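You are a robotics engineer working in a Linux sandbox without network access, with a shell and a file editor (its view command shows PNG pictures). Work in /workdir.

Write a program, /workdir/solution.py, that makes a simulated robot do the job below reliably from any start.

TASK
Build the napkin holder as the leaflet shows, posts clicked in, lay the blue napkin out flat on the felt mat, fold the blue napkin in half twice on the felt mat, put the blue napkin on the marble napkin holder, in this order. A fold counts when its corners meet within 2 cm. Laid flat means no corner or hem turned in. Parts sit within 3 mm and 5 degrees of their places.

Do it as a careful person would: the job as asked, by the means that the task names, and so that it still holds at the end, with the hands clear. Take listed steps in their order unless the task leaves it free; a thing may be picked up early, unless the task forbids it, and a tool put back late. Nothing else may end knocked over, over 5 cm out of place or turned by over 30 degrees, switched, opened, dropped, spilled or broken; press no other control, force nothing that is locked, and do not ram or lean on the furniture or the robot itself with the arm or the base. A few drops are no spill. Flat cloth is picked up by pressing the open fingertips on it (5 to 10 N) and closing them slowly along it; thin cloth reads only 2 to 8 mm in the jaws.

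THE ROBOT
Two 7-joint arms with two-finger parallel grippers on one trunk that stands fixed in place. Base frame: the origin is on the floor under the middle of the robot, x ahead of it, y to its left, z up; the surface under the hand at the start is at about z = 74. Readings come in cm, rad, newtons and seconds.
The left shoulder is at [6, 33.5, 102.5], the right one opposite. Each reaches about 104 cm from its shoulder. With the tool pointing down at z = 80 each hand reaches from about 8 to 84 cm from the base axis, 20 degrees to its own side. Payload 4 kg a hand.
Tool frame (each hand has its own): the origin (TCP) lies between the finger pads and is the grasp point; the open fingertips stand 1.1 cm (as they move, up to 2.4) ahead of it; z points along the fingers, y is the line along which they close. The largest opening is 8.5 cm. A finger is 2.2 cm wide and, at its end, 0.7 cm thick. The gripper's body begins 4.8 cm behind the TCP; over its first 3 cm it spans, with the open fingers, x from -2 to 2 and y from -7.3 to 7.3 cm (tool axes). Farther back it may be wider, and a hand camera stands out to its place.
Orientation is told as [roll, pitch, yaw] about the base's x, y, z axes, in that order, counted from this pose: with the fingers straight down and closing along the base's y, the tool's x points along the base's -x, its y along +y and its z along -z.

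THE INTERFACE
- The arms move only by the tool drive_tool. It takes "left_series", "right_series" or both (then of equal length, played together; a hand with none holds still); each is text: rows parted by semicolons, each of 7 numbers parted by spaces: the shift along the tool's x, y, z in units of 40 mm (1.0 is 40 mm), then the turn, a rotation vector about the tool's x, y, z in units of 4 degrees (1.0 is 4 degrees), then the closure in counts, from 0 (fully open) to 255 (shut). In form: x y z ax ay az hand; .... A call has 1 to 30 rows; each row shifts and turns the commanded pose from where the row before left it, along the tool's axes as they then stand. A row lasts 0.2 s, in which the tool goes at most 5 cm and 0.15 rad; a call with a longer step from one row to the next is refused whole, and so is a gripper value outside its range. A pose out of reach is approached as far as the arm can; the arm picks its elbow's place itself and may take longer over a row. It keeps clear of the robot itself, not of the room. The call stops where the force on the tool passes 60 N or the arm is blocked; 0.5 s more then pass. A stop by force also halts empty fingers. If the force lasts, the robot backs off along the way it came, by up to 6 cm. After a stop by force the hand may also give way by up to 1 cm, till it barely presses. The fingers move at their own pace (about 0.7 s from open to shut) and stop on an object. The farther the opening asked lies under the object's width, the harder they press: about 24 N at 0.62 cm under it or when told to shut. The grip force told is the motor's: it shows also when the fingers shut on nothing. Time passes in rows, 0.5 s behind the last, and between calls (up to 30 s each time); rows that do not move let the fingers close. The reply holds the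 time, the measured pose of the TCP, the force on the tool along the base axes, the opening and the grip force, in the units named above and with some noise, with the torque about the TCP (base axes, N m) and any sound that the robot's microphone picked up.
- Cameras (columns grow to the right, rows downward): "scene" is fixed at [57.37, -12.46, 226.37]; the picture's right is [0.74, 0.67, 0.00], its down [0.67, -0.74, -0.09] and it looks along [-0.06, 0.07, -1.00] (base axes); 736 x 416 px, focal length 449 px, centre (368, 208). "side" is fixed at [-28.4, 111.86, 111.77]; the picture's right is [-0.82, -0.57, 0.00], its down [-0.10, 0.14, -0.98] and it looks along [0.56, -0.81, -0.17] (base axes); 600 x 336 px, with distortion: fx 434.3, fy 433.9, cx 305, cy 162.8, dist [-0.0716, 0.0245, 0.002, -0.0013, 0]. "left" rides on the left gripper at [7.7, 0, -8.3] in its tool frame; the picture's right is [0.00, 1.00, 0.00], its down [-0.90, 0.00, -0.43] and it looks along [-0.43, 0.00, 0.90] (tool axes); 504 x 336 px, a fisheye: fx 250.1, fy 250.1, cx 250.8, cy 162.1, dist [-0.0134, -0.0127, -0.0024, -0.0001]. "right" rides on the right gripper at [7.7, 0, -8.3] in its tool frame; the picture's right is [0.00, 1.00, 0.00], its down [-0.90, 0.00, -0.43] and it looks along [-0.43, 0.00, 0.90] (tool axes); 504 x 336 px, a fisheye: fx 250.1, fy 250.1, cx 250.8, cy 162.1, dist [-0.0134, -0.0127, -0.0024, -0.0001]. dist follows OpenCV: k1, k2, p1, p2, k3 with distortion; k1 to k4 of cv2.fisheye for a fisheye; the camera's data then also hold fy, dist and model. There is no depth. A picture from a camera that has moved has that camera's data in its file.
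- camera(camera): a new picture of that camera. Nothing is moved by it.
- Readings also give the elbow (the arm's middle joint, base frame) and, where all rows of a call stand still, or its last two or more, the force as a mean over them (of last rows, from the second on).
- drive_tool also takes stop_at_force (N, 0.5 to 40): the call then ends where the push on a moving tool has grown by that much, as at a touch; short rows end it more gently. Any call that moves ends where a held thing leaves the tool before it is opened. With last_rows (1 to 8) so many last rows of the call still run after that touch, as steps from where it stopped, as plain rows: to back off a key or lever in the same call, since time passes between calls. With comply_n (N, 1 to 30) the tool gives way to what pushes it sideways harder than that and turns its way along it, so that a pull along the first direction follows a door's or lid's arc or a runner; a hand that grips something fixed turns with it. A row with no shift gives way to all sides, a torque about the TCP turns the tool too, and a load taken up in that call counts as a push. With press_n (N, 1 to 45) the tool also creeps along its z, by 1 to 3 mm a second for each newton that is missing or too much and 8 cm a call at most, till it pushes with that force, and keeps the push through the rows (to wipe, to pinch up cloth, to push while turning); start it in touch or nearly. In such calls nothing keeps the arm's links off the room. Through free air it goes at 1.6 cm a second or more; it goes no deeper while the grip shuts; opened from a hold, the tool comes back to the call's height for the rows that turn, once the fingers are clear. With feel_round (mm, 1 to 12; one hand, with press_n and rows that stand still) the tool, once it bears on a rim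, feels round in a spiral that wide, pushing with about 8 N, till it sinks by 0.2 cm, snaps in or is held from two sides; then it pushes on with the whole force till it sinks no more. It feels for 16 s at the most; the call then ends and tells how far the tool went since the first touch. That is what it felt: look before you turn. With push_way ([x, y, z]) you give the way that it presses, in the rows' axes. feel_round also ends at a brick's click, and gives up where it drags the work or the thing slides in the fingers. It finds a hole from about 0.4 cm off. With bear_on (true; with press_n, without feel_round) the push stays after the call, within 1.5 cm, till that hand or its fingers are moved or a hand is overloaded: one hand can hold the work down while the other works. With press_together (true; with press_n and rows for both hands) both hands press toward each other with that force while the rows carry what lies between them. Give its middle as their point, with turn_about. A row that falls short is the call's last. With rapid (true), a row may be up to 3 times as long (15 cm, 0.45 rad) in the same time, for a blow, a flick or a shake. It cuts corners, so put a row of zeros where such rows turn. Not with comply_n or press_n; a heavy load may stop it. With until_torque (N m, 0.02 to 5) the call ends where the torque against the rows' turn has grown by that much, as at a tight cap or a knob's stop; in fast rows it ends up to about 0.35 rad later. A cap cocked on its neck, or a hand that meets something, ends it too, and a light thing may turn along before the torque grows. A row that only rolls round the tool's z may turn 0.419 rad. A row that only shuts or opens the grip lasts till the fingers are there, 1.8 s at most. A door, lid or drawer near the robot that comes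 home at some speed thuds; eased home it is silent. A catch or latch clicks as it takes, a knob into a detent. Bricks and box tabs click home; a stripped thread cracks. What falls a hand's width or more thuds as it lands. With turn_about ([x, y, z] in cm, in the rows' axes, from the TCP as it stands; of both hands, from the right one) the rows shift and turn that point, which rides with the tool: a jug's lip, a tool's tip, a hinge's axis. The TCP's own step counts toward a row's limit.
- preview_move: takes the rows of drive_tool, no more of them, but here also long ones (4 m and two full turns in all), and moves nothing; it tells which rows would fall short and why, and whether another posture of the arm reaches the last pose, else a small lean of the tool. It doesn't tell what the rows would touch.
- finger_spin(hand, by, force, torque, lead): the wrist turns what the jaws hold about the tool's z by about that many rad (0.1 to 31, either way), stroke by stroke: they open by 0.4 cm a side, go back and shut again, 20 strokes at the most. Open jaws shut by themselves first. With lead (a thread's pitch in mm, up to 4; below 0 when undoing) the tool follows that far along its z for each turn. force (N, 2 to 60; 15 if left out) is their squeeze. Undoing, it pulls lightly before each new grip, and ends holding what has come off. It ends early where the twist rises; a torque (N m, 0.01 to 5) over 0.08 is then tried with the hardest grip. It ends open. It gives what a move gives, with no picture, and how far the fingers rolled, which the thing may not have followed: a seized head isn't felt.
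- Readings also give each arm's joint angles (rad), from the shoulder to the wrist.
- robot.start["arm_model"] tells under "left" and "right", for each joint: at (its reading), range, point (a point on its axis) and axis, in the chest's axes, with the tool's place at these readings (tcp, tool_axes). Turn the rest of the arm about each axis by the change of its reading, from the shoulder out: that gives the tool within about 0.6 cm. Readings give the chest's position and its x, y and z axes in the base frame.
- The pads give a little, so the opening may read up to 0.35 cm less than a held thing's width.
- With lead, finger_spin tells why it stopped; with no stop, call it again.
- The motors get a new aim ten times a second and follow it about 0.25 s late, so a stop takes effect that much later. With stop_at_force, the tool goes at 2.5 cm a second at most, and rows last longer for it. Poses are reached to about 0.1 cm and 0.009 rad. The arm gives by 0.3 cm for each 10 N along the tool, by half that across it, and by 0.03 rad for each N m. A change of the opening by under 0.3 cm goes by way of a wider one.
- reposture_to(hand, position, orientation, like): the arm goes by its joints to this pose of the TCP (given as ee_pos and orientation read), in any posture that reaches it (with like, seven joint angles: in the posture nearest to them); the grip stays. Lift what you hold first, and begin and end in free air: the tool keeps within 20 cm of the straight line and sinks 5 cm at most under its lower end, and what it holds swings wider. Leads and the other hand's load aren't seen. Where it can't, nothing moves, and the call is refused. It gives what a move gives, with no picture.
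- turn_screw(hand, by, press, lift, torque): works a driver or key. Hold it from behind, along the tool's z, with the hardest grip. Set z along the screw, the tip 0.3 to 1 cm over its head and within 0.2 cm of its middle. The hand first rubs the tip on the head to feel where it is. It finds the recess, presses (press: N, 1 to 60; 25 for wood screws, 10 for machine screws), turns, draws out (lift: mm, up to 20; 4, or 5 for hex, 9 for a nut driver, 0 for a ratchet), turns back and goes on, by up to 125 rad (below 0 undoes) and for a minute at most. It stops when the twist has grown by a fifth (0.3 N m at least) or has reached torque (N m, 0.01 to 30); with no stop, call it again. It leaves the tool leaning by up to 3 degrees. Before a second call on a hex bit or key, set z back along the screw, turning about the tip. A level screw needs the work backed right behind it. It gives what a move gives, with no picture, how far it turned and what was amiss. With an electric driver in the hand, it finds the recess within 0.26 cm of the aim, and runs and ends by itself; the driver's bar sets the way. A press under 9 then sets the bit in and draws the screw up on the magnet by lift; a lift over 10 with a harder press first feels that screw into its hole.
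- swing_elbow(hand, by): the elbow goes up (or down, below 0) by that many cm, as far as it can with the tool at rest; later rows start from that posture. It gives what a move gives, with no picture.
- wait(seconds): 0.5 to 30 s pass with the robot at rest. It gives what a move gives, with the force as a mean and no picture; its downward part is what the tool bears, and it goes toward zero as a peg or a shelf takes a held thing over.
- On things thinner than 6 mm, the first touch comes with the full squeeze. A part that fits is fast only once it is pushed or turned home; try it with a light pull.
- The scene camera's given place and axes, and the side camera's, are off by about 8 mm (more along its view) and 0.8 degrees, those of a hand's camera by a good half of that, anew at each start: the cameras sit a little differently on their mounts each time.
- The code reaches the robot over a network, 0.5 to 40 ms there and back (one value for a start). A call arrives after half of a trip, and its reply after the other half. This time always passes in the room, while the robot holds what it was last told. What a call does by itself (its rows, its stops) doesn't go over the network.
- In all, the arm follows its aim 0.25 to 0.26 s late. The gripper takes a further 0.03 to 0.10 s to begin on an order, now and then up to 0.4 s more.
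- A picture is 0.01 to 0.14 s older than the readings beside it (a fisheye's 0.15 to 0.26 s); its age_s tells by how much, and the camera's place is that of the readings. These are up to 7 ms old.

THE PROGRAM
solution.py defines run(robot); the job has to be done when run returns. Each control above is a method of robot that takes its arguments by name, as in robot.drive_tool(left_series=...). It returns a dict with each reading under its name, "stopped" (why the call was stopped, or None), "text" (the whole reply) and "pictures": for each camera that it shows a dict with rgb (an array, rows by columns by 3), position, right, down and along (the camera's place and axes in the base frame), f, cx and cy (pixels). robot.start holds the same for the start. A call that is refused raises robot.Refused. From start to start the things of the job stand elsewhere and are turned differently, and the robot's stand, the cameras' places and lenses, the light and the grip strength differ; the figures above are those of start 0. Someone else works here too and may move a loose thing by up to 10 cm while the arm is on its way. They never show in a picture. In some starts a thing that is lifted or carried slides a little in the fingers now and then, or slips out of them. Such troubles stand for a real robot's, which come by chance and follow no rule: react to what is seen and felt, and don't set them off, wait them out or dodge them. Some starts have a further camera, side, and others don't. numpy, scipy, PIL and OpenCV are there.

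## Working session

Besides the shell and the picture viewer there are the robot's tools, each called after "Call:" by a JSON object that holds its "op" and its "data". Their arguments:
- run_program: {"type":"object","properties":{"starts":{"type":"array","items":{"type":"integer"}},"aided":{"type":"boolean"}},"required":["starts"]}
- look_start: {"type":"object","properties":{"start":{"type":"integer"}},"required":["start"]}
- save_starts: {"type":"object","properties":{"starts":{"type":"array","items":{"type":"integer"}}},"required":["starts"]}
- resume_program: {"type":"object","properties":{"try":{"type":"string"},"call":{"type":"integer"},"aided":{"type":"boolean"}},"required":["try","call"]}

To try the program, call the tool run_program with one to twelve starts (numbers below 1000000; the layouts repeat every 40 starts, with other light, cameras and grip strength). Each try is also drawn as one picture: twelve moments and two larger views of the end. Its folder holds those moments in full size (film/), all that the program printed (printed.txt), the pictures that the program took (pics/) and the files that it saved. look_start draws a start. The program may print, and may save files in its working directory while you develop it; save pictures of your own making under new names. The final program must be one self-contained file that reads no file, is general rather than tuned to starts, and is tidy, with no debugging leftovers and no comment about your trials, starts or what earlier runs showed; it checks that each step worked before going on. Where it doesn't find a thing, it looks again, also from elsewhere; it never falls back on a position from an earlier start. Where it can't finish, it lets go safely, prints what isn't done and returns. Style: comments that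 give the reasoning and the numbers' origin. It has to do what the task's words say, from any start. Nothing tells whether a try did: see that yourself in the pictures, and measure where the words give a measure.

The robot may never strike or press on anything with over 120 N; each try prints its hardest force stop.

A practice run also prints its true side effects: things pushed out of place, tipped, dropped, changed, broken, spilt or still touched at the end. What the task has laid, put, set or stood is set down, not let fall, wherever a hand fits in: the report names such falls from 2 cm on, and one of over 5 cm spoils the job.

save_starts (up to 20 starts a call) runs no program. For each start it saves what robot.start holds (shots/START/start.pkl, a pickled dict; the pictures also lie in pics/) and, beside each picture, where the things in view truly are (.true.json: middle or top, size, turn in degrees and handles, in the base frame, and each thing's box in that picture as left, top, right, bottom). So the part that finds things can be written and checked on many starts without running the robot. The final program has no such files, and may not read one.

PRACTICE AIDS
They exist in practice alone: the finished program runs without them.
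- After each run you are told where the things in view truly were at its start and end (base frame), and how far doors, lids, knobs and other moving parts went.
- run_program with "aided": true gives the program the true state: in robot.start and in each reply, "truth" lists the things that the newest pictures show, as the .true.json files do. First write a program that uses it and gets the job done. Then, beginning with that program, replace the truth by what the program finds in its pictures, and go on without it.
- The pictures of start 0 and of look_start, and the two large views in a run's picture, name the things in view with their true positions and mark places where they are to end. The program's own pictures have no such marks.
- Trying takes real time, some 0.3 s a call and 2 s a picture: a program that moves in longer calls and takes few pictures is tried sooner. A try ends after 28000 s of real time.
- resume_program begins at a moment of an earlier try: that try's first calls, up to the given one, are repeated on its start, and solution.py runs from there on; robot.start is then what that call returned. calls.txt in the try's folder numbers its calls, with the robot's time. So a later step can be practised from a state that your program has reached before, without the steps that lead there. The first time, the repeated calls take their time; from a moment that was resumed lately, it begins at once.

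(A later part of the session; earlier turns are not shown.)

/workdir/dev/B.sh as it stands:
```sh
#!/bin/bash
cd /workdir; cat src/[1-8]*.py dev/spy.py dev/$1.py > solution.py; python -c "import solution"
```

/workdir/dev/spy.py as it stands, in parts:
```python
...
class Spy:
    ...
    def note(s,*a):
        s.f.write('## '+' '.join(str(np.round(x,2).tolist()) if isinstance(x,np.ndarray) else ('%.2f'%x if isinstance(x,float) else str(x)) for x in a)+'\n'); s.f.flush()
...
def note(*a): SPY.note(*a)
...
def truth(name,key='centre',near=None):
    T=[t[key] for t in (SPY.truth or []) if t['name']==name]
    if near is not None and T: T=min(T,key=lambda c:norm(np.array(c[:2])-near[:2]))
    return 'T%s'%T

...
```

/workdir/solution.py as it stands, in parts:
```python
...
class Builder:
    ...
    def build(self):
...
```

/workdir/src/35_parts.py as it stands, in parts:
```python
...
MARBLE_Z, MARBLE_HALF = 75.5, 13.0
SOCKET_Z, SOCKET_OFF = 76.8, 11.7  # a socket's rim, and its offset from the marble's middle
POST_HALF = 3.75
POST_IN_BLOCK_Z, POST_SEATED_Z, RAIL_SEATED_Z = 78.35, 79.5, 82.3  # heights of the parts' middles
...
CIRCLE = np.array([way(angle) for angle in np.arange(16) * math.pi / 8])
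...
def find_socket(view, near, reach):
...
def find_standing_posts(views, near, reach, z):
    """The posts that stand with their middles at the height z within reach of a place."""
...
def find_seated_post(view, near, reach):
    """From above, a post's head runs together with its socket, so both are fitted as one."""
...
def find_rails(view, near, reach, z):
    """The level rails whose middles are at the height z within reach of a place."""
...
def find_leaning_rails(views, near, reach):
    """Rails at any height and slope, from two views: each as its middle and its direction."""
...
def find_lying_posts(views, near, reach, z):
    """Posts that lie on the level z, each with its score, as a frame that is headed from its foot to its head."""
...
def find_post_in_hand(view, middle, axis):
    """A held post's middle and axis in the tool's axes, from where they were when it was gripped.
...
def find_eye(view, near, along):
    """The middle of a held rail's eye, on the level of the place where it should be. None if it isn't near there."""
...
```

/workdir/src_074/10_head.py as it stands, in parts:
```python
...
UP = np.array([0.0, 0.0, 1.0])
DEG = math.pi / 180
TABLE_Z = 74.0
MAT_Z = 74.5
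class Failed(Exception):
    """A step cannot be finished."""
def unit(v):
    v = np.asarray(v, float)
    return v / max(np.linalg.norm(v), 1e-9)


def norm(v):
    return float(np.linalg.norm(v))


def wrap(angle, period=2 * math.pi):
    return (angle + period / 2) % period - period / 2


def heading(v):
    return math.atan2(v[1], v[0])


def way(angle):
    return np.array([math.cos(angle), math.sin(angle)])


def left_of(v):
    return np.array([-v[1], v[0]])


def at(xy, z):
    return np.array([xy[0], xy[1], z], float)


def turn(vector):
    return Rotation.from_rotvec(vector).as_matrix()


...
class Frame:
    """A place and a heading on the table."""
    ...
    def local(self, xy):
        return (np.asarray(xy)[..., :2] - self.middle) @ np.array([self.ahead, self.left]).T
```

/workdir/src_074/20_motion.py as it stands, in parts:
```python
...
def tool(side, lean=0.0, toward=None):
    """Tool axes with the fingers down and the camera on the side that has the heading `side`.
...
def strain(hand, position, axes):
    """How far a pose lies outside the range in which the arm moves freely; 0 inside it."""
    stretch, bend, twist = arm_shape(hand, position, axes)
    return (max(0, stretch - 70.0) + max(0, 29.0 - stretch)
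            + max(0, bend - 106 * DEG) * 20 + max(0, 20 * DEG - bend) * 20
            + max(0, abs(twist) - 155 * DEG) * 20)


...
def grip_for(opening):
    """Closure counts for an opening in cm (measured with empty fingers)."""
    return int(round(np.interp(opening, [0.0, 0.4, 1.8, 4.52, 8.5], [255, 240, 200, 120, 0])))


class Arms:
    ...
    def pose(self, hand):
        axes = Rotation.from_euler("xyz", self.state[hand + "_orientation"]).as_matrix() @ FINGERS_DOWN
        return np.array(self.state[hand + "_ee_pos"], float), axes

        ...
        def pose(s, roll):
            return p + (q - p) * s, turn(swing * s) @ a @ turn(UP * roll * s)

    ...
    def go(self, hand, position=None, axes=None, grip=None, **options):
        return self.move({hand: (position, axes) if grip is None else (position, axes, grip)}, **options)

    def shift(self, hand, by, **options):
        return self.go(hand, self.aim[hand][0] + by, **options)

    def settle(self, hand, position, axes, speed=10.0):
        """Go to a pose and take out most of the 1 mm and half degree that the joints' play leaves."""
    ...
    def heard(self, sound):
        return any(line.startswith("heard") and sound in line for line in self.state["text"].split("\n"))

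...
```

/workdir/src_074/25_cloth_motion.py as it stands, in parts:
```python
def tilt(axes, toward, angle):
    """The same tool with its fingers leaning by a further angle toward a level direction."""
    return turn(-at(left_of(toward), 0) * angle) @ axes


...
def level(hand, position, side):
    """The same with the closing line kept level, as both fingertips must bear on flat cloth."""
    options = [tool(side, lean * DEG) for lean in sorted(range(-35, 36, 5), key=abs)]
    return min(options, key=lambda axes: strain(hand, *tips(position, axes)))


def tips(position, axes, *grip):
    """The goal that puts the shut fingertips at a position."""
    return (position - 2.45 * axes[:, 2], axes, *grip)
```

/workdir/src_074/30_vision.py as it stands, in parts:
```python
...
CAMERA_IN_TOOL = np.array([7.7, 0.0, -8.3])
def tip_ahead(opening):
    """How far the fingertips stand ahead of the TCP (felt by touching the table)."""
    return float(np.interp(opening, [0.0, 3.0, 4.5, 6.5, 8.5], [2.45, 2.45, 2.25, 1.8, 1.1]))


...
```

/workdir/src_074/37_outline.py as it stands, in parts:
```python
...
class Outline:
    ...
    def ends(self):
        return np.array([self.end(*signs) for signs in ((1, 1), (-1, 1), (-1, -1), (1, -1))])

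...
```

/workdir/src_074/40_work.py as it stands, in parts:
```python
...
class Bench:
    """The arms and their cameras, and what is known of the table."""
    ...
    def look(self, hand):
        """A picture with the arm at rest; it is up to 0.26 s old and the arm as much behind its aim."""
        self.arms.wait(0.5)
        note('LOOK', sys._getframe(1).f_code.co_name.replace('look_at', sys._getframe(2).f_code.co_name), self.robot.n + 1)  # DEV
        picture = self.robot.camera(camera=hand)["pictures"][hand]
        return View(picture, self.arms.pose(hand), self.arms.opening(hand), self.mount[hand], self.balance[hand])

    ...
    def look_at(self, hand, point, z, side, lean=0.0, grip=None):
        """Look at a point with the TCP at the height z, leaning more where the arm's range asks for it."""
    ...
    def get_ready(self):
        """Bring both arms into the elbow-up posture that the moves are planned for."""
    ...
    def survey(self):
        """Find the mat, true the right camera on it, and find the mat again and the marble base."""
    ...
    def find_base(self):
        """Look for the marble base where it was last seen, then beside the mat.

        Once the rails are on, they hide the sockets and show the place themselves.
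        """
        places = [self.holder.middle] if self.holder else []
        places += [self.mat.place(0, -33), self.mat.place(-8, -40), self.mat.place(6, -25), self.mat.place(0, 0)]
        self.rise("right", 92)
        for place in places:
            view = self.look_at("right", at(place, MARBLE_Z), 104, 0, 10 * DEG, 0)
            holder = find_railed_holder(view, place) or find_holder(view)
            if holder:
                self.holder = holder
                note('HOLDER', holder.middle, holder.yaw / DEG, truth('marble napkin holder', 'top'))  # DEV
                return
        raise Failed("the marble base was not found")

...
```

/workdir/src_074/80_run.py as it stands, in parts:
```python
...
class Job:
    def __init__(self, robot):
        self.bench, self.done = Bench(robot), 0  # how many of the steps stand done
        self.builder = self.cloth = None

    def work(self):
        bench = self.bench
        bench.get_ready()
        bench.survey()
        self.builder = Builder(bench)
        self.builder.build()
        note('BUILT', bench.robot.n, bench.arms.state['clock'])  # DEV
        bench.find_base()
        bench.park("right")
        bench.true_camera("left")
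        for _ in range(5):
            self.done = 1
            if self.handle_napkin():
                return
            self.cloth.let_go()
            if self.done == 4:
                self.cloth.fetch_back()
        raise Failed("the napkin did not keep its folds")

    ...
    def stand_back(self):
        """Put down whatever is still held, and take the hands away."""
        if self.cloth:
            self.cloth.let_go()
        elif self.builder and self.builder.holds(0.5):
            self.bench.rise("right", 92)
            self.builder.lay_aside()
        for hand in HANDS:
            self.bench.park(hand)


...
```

```bash
cd /workdir && cat > src/50_holder.py <<'E'

# ---------------------------------------------------------------------------------------------
# Building the holder, with the right hand. Parts are carried low, so one that slips stays close.
# ---------------------------------------------------------------------------------------------

# Each socket (ahead, left), the camera's side for a look at it, and its side while the post goes in.
# In this order the camera never comes down on a seated post; the wall and the leaflet stay clear.
SOCKETS = (((-1, -1), -55 * DEG, 60 * DEG), ((-1, 1), 60 * DEG, 60 * DEG),
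           ((1, 1), 125 * DEG, 125 * DEG), ((1, -1), 35 * DEG, 125 * DEG))
POST_LEAN = -15 * DEG  # lets the camera see the post's foot past the fingertips
FOOT_Z = SOCKET_Z + 2.0  # a carried post clears the block even after it has slid down in the jaws
OVER_POSTS_Z = POST_SEATED_Z + POST_HALF + 1.2
RAIL_GRIP_OFF = 3.2  # so far from its middle, the far eye is right under the camera
HAND = "right"


def below_tcp(axes, opening=0.0):
    """From the TCP down to the fingers' lowest corner; they are 2.2 cm wide."""
    return -tip_ahead(opening) * axes[2, 2] + 1.1 * abs(axes[2, 0])


def clash(position, axes, opening, obstacles):
    """How deep the hand at a pose reaches into obstacles, which are given as (x, y, z, radius)."""
    x, y, z = ((obstacles[:, :3] - position) @ axes).T
    behind = tip_ahead(opening) - z
    wide = np.interp(behind, (0, 2, 3.3, 6), (opening / 2 + 0.8, opening / 2 + 1.7, opening / 2 + 3, 7.3))
    thick = np.interp(behind, (3, 3.5, 10, 10.5), (1.1, 2, 2, 4))
    return max(0.0, (np.min([wide - abs(y), thick - abs(x), behind], axis=0) + obstacles[:, 3]).max())


class Fitter:
    """What the work with posts and with rails has in common."""

    def __init__(self, bench):
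        self.bench, self.arms = bench, bench.arms

    def holds(self, least):
        return least < self.arms.opening(HAND) < least + 1.1

    def touch_down(self, xy, floor, axes, opening):
        """Sink till the fingertips touch something at a place, or are just under `floor`. Returns their height."""
        arms = self.arms
        xy, below = xy - tip_ahead(opening) * axes[:2, 2], below_tcp(axes, opening)
        arms.go(HAND, at(xy, max(floor + 2.5, OVER_POSTS_Z) + below), axes, grip_for(opening), speed=12)
        if arms.go(HAND, at(xy, floor + 2.0 + below), speed=2.5, stop_at_force=3):
            arms.settle(HAND, at(xy, floor + 2.0 + below), axes)
            arms.shift(HAND, -UP * 2.6, speed=2, stop_at_force=3)
        return arms.position(HAND)[2] - below

    def shut(self, room=0.12):
        """Take the fingertips off what they stand on and close them."""
        self.arms.shift(HAND, UP * room)
        self.arms.go(HAND, grip=255, rest=1)

    def release(self, rise_to=90):
        self.arms.go(HAND, grip=grip_for(3.0 if self.arms.opening(HAND) < 3 else 8.5), rest=1)
        self.bench.rise(HAND, rise_to)

    def set_down(self):
        """Lower what the hand holds till it bears, and let go."""
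        self.arms.shift(HAND, -UP * 12, speed=2, stop_at_force=2.5)
        self.arms.shift(HAND, UP * 1.2 * abs(self.arms.aim[HAND][1][2, 1]))  # room for a lower finger to open
        self.release()


class PostFitter(Fitter):
    """A held post is described by its middle and its axis, from foot to head, in the tool's axes."""

    def __init__(self, bench):
        super().__init__(bench)
        self.seated, self.in_block, self.missed, self.stray = [], [], [], False

    def fit_all(self):
        for corner, look_side, side in SOCKETS:
            if not any(self.fit(np.array(corner), look_side, side) for _ in range(12)):
                raise Failed("a post is not clicked in")

    def two_views(self, point, z):
        bench = self.bench
        bench.rise(HAND, 90)
        return [bench.look_at(HAND, point + at(bench.holder.left * y, 0), z, bench.holder.yaw, 10 * DEG, 0)
                for y in (6, -1)]

    def obstacles(self):
        """The marble's edge, the sockets and the standing posts."""
        holder = self.bench.holder
        posts = self.in_block + [holder.place(*corner * SOCKET_OFF) for corner in self.seated]
        return np.array(
            [(*holder.place(*(side + left_of(side) * s) * MARBLE_HALF), MARBLE_Z - 0.1, 0)
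             for side in CIRCLE[::4] for s in np.linspace(-1, 1, 27)]
            + [(*holder.place(*np.array(corner) * SOCKET_OFF), SOCKET_Z - 0.8, 1.0) for corner, _, _ in SOCKETS]
            + [(*xy, z, 0.9) for xy in posts for z in np.arange(75.0, 83.0, 1.5)])

    def take_from_block(self):
        """Take the leftmost post out of the block."""
        holder = self.bench.holder
        for ahead, left, z in ((19, 0, 95), (17, 8, 102)):
            block = at(holder.place(ahead, left), 81)
            posts = [xy for xy in find_standing_posts(self.two_views(block, z), block[:2], 22, POST_IN_BLOCK_Z)
                     if np.abs(holder.local(xy)).max() > MARBLE_HALF + 1]
            note('POSTS', len(posts), truth('brass post'))  # DEV
            for xy in sorted(posts, key=lambda xy: -holder.local(xy)[1]):
                self.in_block = [other for other in posts if other is not xy]
                held = self.take_standing(xy, POST_IN_BLOCK_Z, 125 * DEG)
                if held:
                    return held
        return None

    def take_standing(self, xy, z, side):
        """Lift a post that stands with its middle at the height z."""
        bench, arms = self.bench, self.arms
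        axes = tool(bench.holder.yaw + side, POST_LEAN)
        arms.go(HAND, at(xy, 90), axes, grip_for(3.0))
        arms.go(HAND, at(xy, z + 7.2))
        close = find_standing_posts([bench.look(HAND)], xy, 2.0, z)
        note('CLOSE', np.array(close), truth('brass post', near=xy))  # DEV
        if close:
            arms.settle(HAND, at(close[0], z + 6.7), axes)
            if arms.shift(HAND, -UP * 6.25, speed=5):
                middle = axes.T @ (at(close[0], z) - arms.position(HAND))
                arms.go(HAND, grip=255, rest=1)
                if self.holds(0.9) and arms.shift(HAND, UP * (FOOT_Z + POST_HALF - z), speed=2.5, stop_at_force=12):
                    return middle * (1, 0, 1), axes.T @ UP
        self.release()
        return None

    def take_stray(self, side):
        """Search the table for a post that has slipped out of the hand, and take it up."""
        bench, holder = self.bench, self.bench.holder
        for ahead, left in ((0, 0), (-9, -4), (14, 0), (-4, 22), (10, 28)):
            place = holder.place(ahead, left)
            views = self.two_views(at(place, MARBLE_Z), 100)
            lying = [(score, post) for z in (MARBLE_Z, TABLE_Z) for score, post in find_lying_posts(views, place, 24, z)
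                     if abs(bench.floor(post.middle) - z) < 0.8 and len(self.misses(post.middle)) < 4]
            note('LYING', [(round(s, 2), p.middle.round(1).tolist(), round(p.yaw / DEG)) for s, p in lying], truth('brass post'))  # DEV
            if lying:
                post = max(lying, key=lambda found: found[0] - 0.1 * len(self.misses(found[1].middle)))[1]
                ahead, left = holder.local(post.middle)
                if max(abs(ahead), abs(left)) > 5 or abs(wrap(post.yaw - holder.yaw - math.pi / 2)) > 35 * DEG:
                    post = self.move_to_middle(post)
                return post and self.stand_up(post)
            known = self.in_block + [holder.place(*corner * SOCKET_OFF) for corner in self.seated]
            for z in (MARBLE_Z, TABLE_Z):
                for xy in find_standing_posts(views, place, 24, z + POST_HALF):
                    if bench.floor(xy) == z and all(norm(xy - other) > 2 for other in known) and len(self.misses(xy)) < 2:
                        self.missed.append((xy, False))
                        return self.take_standing(xy, z + POST_HALF, side)
        self.stray = False
        return None

    def misses(self, xy):
        """The earlier grips at this place: whether each was by the post's ends."""
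        return [by_ends for place, by_ends in self.missed if norm(place - xy) < 1.5]

    def look_closely(self, post, side, lean):
        floor = self.bench.floor(post.middle)
        view = self.bench.look_at(HAND, at(post.middle, floor), 87.5, side, lean, grip_for(4.0))
        close = find_lying_posts([view], post.middle, 3.0, floor)
        note('CLOSE', [(round(s, 2), p.middle.round(2).tolist(), round(p.yaw / DEG)) for s, p in close], truth('brass post', near=post.middle))  # DEV
        return max(close, key=lambda found: found[0])[1] if close else None

    def move_to_middle(self, post):
        """Lay a lying post in the marble's middle with its head to the left. Returns where it should be then."""
        bench, arms, holder = self.bench, self.arms, self.bench.holder
        goal, floor, obstacles = Frame(holder.middle, holder.yaw + math.pi / 2), bench.floor(post.middle), self.obstacles()

        def grip(post, quarter, lean, off):
            """Place, axes and opening. With the camera along the post the jaws take its shaft, else its ends."""
            side = post.yaw + quarter * math.pi / 2
            return post.middle + way(side) * off * (0.6 if quarter % 2 else 2.0), tool(side, lean), 8.5 if quarter % 2 else 2.6

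        def cost(option):
            (xy, axes, opening), (end, end_axes, _) = grip(post, *option), grip(goal, *option)
            position = at(xy - tip_ahead(opening) * axes[:2, 2], floor + below_tcp(axes, opening))
            return (5 * clash(position, axes, opening, obstacles) + strain(HAND, position, axes)
                    + strain(HAND, *tips(at(end, MARBLE_Z), end_axes)) + option[1] + 0.2 * abs(option[2])
                    + 0.8 * (option[0] % 2) + 2 * self.misses(post.middle).count(option[0] % 2 == 1))

        options = list(itertools.product(range(4), (0, 15 * DEG, 35 * DEG), (0, -1, 1)))
        rough, side = post, post.yaw + min(options, key=cost)[0] // 2 * math.pi
        post = self.look_closely(post, side, 0)
        if not post:
            self.missed.append((rough.middle, False))
            return None
        option = min(options, key=cost)
        note('GRIP', option, cost(option))  # DEV
        xy, axes, opening = grip(post, *option)
        self.missed.append((post.middle, opening > 8))
        self.touch_down(xy, floor, axes, opening)
        self.shut(0.5 if opening > 8 else 0.12)  # wide jaws reach further as they close
        start = arms.position(HAND)
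        way_there = np.linspace(post.middle, goal.middle, 12)
        crowded = any(norm(xy - holder.place(*corner * SOCKET_OFF)) < 7.5 for xy in way_there for corner in self.seated)
        rise = 0.5 if floor == MARBLE_Z else (OVER_POSTS_Z if crowded else SOCKET_Z + 0.6) - floor
        there = start + at(goal.middle - post.middle, rise)
        if not (self.holds(6.8 if opening > 8 else 0.9) and arms.shift(HAND, UP * rise, speed=2.5, stop_at_force=8)
                and arms.go(HAND, there, speed=2.5, stop_at_force=8)):
            self.set_down()
            return None
        spin = turn(UP * (goal.yaw - post.yaw))
        arms.go(HAND, at(goal.middle, MARBLE_Z + 0.5) + spin @ (start - at(post.middle, floor)), spin @ axes, speed=5)
        self.set_down()
        self.missed.pop()
        return goal

    def stand_up(self, post):
        """Take a lying post with the hand leaning by 45 degrees. Half a turn of the wrist then stands it upright."""
        arms, holder = self.arms, self.bench.holder
        post = self.look_closely(post, post.yaw + math.pi, 30 * DEG)
        if not post or abs(wrap(post.yaw - holder.yaw - math.pi / 2)) > 45 * DEG:
            return None
        axes = tool(post.yaw + math.pi, 45 * DEG)
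        landed = self.touch_down(post.place(1.0, 0), MARBLE_Z, axes, 3.0) < MARBLE_Z + 0.5
        self.shut()
        middle, axis = axes.T @ (at(post.middle, MARBLE_Z + 0.7) - arms.position(HAND)) * (1, 0, 1), axes.T @ at(post.ahead, 0)
        place = holder.place(0, -4)  # here the camera swings clear of the seated posts
        lying, upright = tool(holder.yaw - math.pi / 2, 45 * DEG), tool(holder.yaw + math.pi / 2, -45 * DEG)
        if (landed and self.holds(0.9) and arms.shift(HAND, UP * 1.0, speed=5)
                and arms.go(HAND, at(place, MARBLE_Z + 1.7) - lying @ middle, lying, speed=8)
                and arms.go(HAND, at(place, MARBLE_Z + 1.7 + POST_HALF) - upright @ middle, upright)):
            return middle, axis
        self.set_down() if self.holds(0.9) else self.release()
        return None

    def fit(self, corner, look_side, side):
        """Fetch a post and click it into the socket at this corner."""
        bench, arms = self.bench, self.arms
        gripped = self.take_stray(side) if self.stray else self.take_from_block()
        if gripped is None:
            self.stray = self.stray or not self.searched
            return False
        self.stray = True  # until it is in its socket
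        lean, inside = POST_LEAN, (5.0, 5.0)  # the sockets are near the table's edges, so looks are taken further in
        if abs(gripped[1][0]) > 0.5:
            lean, inside, look_side, side = -45 * DEG, (4.0, 9.0), math.pi / 2, math.pi / 2
        foot = gripped[0] - gripped[1] * POST_HALF
        ahead, left = bench.holder.local(arms.position(HAND))
        if ahead > MARBLE_HALF:  # pass between the far sockets
            arms.go(HAND, at(bench.holder.place(SOCKET_OFF, np.clip(left, -5, 5)), arms.aim[HAND][0][2]), speed=15)
        for _ in range(3):
            holder = bench.holder
            axes, beside = tool(holder.yaw + look_side, lean), at(holder.place(*corner * inside), FOOT_Z)
            if not (self.holds(0.9) and arms.go(HAND, beside - axes @ foot, axes, speed=15)):
                break
            view = bench.look(HAND)
            held = self.holds(0.9) and find_post_in_hand(view, *gripped)
            note('HELD', held and arms.position(HAND) + arms.pose(HAND)[1] @ held[0], held and arms.pose(HAND)[1] @ held[1], truth('brass post', near=arms.position(HAND)))  # DEV
            if not held or held[1] @ gripped[1] < math.cos(20 * DEG):
                break
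            foot, socket = held[0] - held[1] * POST_HALF, find_socket(view, holder.place(*corner * SOCKET_OFF), 2.0)
            note('SOCKET', socket, holder.place(*corner * SOCKET_OFF))  # DEV
            if socket is None:
                bench.find_base()
                continue
            axes = tool(holder.yaw + side, lean)
            axes = turn(np.cross(axes @ held[1], UP)) @ axes
            clicked = arms.go(HAND, beside - axes @ foot, axes) and self.insert(socket, axes, foot)
            note('INSERT', clicked, truth('brass post', near=socket))  # DEV
            if clicked:
                self.release()
                self.seated.append(corner)
                self.stray, self.missed = False, []
                return True
            arms.go(HAND, at(arms.aim[HAND][0], FOOT_Z + 1 - (axes @ foot)[2]), speed=2.5, stop_at_force=8)
        if self.holds(0.5):  # set it down in the middle, to take it anew
            arms.go(HAND, at(bench.holder.middle - (arms.aim[HAND][1] @ foot)[:2], arms.aim[HAND][0][2]), speed=10)
            self.set_down()
        self.release()
        return False

    def insert(self, socket, axes, foot):
        """Feel the held post's foot into the socket and click it in. True if it then withstands a light pull.

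        A push of 10 N on the rim can swing the post in the jaws, so the foot only touches till it is in.
        """
        arms = self.arms

        def over(xy, height):
            return at(xy, SOCKET_Z + height) - axes @ foot

        def depth():  # the pin is 1.05 cm long
            return SOCKET_Z - (arms.position(HAND) + axes @ foot)[2]

        if not (arms.go(HAND, over(socket, FOOT_Z - SOCKET_Z), axes, speed=10)
                and arms.go(HAND, over(socket, 0.5), speed=1.5, stop_at_force=2.5)):
            return False
        camera = heading(axes @ CAMERA_IN_TOOL)  # the picture tells least along its line of sight
        for spot in [np.zeros(2)] + [way(camera + angle * DEG) * 0.3 for angle in (0, 180, 60, 240, 120, 300)]:
            arms.settle(HAND, over(socket + spot, 0.5), axes)
            if not self.holds(0.9) or arms.shift(HAND, -UP * 2.0, speed=0.7, stop_at_force=3):
                return False
            note('touch', spot, depth(), arms.heard("snap"))  # DEV
            snapped = arms.heard("snap")
            for _ in range(4):
                if snapped or depth() > 0.6:
                    break
                arms.shift(HAND, -UP * 0.2, rest=2)
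                force, snapped = arms.force(HAND), arms.heard("snap")
                note('step', depth(), force, snapped)  # DEV
                if norm(force[:2]) > 1.5:  # the pin's cone is on the hole's edge
                    arms.shift(HAND, at(unit(force[:2]) * 0.1, 0.1))
                elif force[2] > 4:
                    break
            if snapped or depth() > 0.6:
                if not snapped:
                    arms.shift(HAND, -UP * 1.2, speed=1.2, stop_at_force=14)
                    note('pushed', depth(), arms.heard("snap"))  # DEV
                arms.go(HAND, arms.position(HAND) + UP * 0.05)
                return self.holds(0.9) and not arms.shift(HAND, UP * 0.7, speed=0.7, stop_at_force=3) and self.holds(0.9)
            arms.shift(HAND, UP * 0.7)
        return False


class RailFitter(Fitter):
    """A held rail is described by its middle and its direction, toward the camera's side, in the tool's axes."""

    def __init__(self, bench):
        super().__init__(bench)
        self.railed, self.source, self.count = [], Frame(bench.mat.middle, bench.mat.yaw), 0

    def fit_all(self):
        for self.count in range(24):
            side = 1 if -1 in self.railed else -1
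            if self.fit(side) and self.sits(side):
                self.railed.append(side)
            else:
                self.clear_base()
            if len(self.railed) == 2:
                return
        raise Failed("a rail is not on its posts")

    def seated_posts(self, side):
        """Where the near and the far post on this side stand, seen from close by."""
        bench = self.bench
        for z in (90, 94):
            places = [bench.holder.place(ahead * SOCKET_OFF, side * SOCKET_OFF) for ahead in (-1, 1)]
            found = [find_seated_post(bench.look_at(HAND, at(xy, 82), z, bench.holder.yaw), xy, 2.0) for xy in places]
            note('HEADS', found[0], found[1], [truth('brass post', near=xy) for xy in places])  # DEV
            if all(xy is not None for xy in found) and abs(norm(found[1] - found[0]) - 2 * SOCKET_OFF) < 0.5:
                return found
            bench.find_base()
        return None

    def by_base(self, xy):
        """Whether a rail's middle is over the marble or too near it for the open jaws."""
        return np.abs(self.bench.holder.local(xy)).max() < MARBLE_HALF + 3.3

    def take(self):
        """Pick up a rail that lies free. Returns how it lies in the hand, and the hand's lean."""
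        bench, arms = self.bench, self.arms
        for ahead, left in ((0, -3), (0, -18), (8, 8), (-8, -10)):
            place = bench.mat.place(ahead, left)
            view = bench.look_at(HAND, at(place, MAT_Z), 108, bench.mat.yaw, 10 * DEG, 0)
            rails = [rail for rail in find_rails(view, place, 32, MAT_Z + 0.5) if not self.by_base(rail.middle)]
            if rails:
                break
        else:
            return None, 0.0
        note('RAILS', np.array([r.middle for r in rails]), truth('brass rail'))  # DEV
        rail = sorted(rails, key=lambda rail: norm(rail.middle - bench.holder.middle))[self.count // 2 % len(rails)]
        floor = bench.floor(rail.middle)
        side, lean = min(((wrap(rail.yaw, math.pi) + half, lean * DEG) for lean in (0, 10, 20, 30) for half in (0, math.pi)),
                         key=lambda o: strain(HAND, at(rail.middle + way(o[0]) * RAIL_GRIP_OFF, 78), tool(*o)))
        arms.go(HAND, at(rail.middle + way(side) * (RAIL_GRIP_OFF - 14 * math.sin(lean)), 89), tool(side, lean), grip_for(3.0))
        close = find_rails(bench.look(HAND), rail.middle, 3.0, floor + 0.5)
        note('CLOSE', np.array([r.middle for r in close]), truth('brass rail', near=rail.middle))  # DEV
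        if close:
            rail = Frame(close[0].middle, side + wrap(close[0].yaw - side, math.pi))
            axes = tool(rail.yaw, lean)
            height = self.touch_down(rail.place(RAIL_GRIP_OFF, 0), floor, axes, 3.0)
            self.shut()
            if height < floor + 0.7 and self.holds(0.5):
                self.source = Frame(bench.mat.place(*np.clip(bench.mat.local(rail.middle), (-7, -15), (7, 15))), rail.yaw)
                middle = axes.T @ (at(rail.middle, floor + 0.5) - arms.position(HAND))
                return (middle * (1, 0, 1), axes.T @ at(rail.ahead, 0)), lean
            self.release()
        return None, 0.0

    def lay_aside(self):
        """Put the held rail back on the mat. The bar is 0.8 cm wide and 1 cm high; one that is
        held on edge is rolled by over 30 degrees, so that it topples flat."""
        arms, source = self.arms, self.source
        axes = tool(wrap(source.yaw, math.pi))
        if arms.opening(HAND) > 0.92:
            axes = tilt(axes, source.left, 40 * DEG)
        self.bench.rise(HAND, 88)
        if arms.go(HAND, at(source.middle, 88), axes, speed=15):
            arms.go(HAND, at(source.middle, 82), speed=5)
        self.set_down() if self.holds(0.5) else self.release()

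    def fit(self, side):
        """Fetch a rail and lay its eyes over the pins of the two posts on this side."""
        bench, arms = self.bench, self.arms
        posts = self.seated_posts(side)
        held, lean = self.take() if posts else (None, 0.0)
        if held is None:
            return False
        (near, far), (middle, along) = posts, held
        seat = Frame((near + far) / 2, heading(far - near))
        axes, carry_z = tool(seat.yaw, lean), OVER_POSTS_Z + 0.8
        carried = arms.opening(HAND) < 0.92 and arms.shift(HAND, UP * (carry_z - MAT_Z - 0.5), speed=12)
        for nudge in (0, 0.3, -0.3):
            if not (carried and arms.go(HAND, at(seat.place(0, -3.5 * side), carry_z) - axes @ held[0], axes, speed=15)):
                break
            view = bench.look(HAND)
            position, seen_axes = view.pose
            eye = find_eye(view, position + seen_axes @ (held[0] + along * SOCKET_OFF), seen_axes @ along)
            again = find_seated_post(view, far, 2.0)
            note('EYE', eye, position + seen_axes @ (held[0] + along * SOCKET_OFF), 'FAR', again, far, truth('brass rail', near=position))  # DEV
            if not self.holds(0.5) or eye is None or again is None or norm(again - far) > 0.7:
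                break
            middle, xy = seen_axes.T @ (eye - position) - along * SOCKET_OFF, seat.place(nudge, 0)
            if not (arms.go(HAND, at(xy, carry_z) - axes @ middle, axes, speed=10)
                    and arms.settle(HAND, at(xy, RAIL_SEATED_Z + 2.3) - axes @ middle, axes)):
                break
            stopped = not arms.shift(HAND, -UP * 3.2, speed=1.5, stop_at_force=7)
            height = (arms.position(HAND) + axes @ middle)[2] - RAIL_SEATED_Z
            note('ON', stopped, height, truth('brass rail', near=xy))  # DEV
            if stopped and height < 0.35 and self.holds(0.5):  # an eye on a pin's tip leaves it 0.5 cm high or more
                self.release(88)
                return True
            carried = self.holds(0.5) and arms.shift(HAND, UP * (carry_z - RAIL_SEATED_Z - height), speed=2.5, stop_at_force=12)
        self.lay_aside() if self.holds(0.5) else self.release(92)
        return False

    def sits(self, side):
        """Whether the shut fingertips find a rail's top at the height that it has on the posts' collars."""
        holder, top = self.bench.holder, RAIL_SEATED_Z + 0.5
        xy = holder.place(0, side * SOCKET_OFF)
        height = self.touch_down(xy, top, level(HAND, at(xy, top), holder.yaw), 0.0)
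        note('TOP', height, truth('brass rail', near=xy))  # DEV
        self.bench.rise(HAND, 92)
        return abs(height - top) < 0.35

    def clear_base(self):
        """Move a rail that has fallen on the posts, on the marble or against its edge back to the mat."""
        bench = self.bench
        bench.find_base()
        holder = bench.holder
        views = [bench.look_at(HAND, at(holder.place(0, left), 80), 102, holder.yaw + side * DEG, 10 * DEG, 0)
                 for left, side in ((0, 0), (4, 80))]
        rails = find_leaning_rails(views, holder.middle, 22)
        note('OVER', [(np.round(m, 1).tolist(), np.round(a, 2).tolist()) for m, a in rails], truth('brass rail'))  # DEV
        self.railed = [side for side in self.railed if self.sits(side)]
        for middle, along in rails:
            left = holder.local(middle)[1]
            if self.by_base(middle) and not any(abs(left - side * SOCKET_OFF) < 1.2 and middle[2] > 80 for side in self.railed):
                beside = abs(left) > MARBLE_HALF and middle[2] < SOCKET_Z
                return self.take_fallen(middle, along, holder.left * np.sign(left) * beside)

    def take_fallen(self, middle, along, away):
        """Feel how high a rail lies, draw it in the direction `away` from the marble's edge, and take it away."""
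        arms, xy = self.arms, middle[:2]
        axes = level(HAND, middle, wrap(heading(along), math.pi))
        arms.go(HAND, at(xy, 92), axes)
        top = self.touch_down(xy + 0.5 * away, max(middle[2] - 1.5, TABLE_Z), axes, 0.0)
        if away.any():
            arms.shift(HAND, at(away * 1.2, 0), speed=1.5, press_n=6)
        self.bench.rise(HAND, 90)
        close = find_rails(self.bench.look_at(HAND, at(xy, top), 90, heading(-axes[:, 0]) + math.pi, grip=grip_for(3.0)), xy, 5.0, top - 0.5)
        note('FALLEN', top, np.array([r.middle for r in close]), truth('brass rail', near=xy))  # DEV
        if close:
            rail = Frame(close[0].middle, wrap(close[0].yaw, math.pi))
            xy, axes = rail.place(rail.local(xy)[0], 0), level(HAND, middle, rail.yaw)
        self.touch_down(xy, top - 0.9, axes, 1.8 if away.any() else 3.0)
        self.shut()
        if self.holds(0.5) and arms.shift(HAND, UP * 3, speed=2.5, stop_at_force=10):
            self.lay_aside()
        elif self.holds(0.5):
            self.set_down()
        self.release(92)
E
python - <<'E'
s=open('/workdir/src/50_holder.py').read()
s=s.replace("""        gripped = self.take_stray(side) if self.stray else self.take_from_block()
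        if gripped is None:
            self.stray = self.stray or not self.searched
            return False
        self.stray = True  # until it is in its socket
""","""        if self.stray:
            gripped = self.take_stray(side)
        else:
            gripped, self.stray = self.take_from_block(), True  # until it is in its socket
        if gripped is None:
            return False
""")
s=s.replace("""        if gripped is None:
            return False
        lean, inside""","""        if gripped is None:
            return False
        lean, inside""")
s=s.replace("""        axes = level(HAND, middle, wrap(heading(along), math.pi))
        arms.go(HAND, at(xy, 92), axes)""","""        side = wrap(heading(along), math.pi)
        axes = level(HAND, middle, side)
        arms.go(HAND, at(xy, 92), axes)""")
s=s.replace("""        close = find_rails(self.bench.look_at(HAND, at(xy, top), 90, heading(-axes[:, 0]) + math.pi, grip=grip_for(3.0)), xy, 5.0, top - 0.5)""","""        close = find_rails(self.bench.look_at(HAND, at(xy, top), 90, side, grip=grip_for(3.0)), xy, 5.0, top - 0.5)""")
open('/workdir/src/50_holder.py','w').write(s)
s=open('/workdir/src/40_work.py').read()
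s=s.replace("""            view = self.look_at("right", at(place, MARBLE_Z), 104, 0, 10 * DEG, 0)
""","""            view = self.look_at("right", at(place, MARBLE_Z), 104, 0, 10 * DEG, 255 if self.arms.grip["right"] == 255 else 0)
""")
open('/workdir/src/40_work.py','w').write(s)
s=open('/workdir/src/80_run.py').read()
s=s.replace("""        self.builder = Builder(bench)
        self.builder.build()
""","""        for self.fitter in (PostFitter(bench), RailFitter(bench)):
            self.fitter.fit_all()
""").replace("self.builder = self.cloth = None","self.fitter = self.cloth = None").replace("""        elif self.builder and self.builder.holds(0.5):
            self.bench.rise("right", 92)
            self.builder.lay_aside()
""","""        elif self.fitter and self.fitter.holds(0.5):
            self.fitter.set_down()
""")
open('/workdir/src/80_run.py','w').write(s)
open('/workdir/dev/m1.py','w').write('''
LIMIT=900
def main(robot):
    b=Bench(robot); b.get_ready(); b.survey()
    try:
        PostFitter(b).fit_all(); note('POSTSDONE',robot.n,b.arms.state['clock']); RailFitter(b).fit_all()
    except Failed as e: note('Failed',e); print('Failed',e)
    b.find_base(); note('DONE',robot.n,b.arms.state['clock'],truth('brass rail'),truth('brass post')); print('clock',b.arms.state['clock'])
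''')
E
grep -n "def grip_for" -A3 src/20_motion.py; dev/B.sh m1
```

```text
63:def grip_for(opening):
64-    """Closure counts for an opening in cm (measured with empty fingers)."""
65-    return int(round(np.interp(opening, [0.0, 0.4, 1.8, 4.52, 8.5], [255, 240, 200, 120, 0])))
66-
```

```bash
cd /workdir && python - <<'E'
s=open('/workdir/src/40_work.py').read()
s=s.replace("""        self.rise("right", 92)
        for place in places:
            view = self.look_at("right", at(place, MARBLE_Z), 104, 0, 10 * DEG, 255 if self.arms.grip["right"] == 255 else 0)
""","""        self.rise("right", 92)
        holding = self.arms.grip["right"] == 255 and self.arms.opening("right") > 0.5
        for place in places:
            view = self.look_at("right", at(place, MARBLE_Z), 104, 0, 10 * DEG, 255 if holding else 0)
""")
open('/workdir/src/40_work.py','w').write(s)
E
dev/B.sh m1; python -m pyflakes solution.py 2>/dev/null | head
```

```text
(no output)
```

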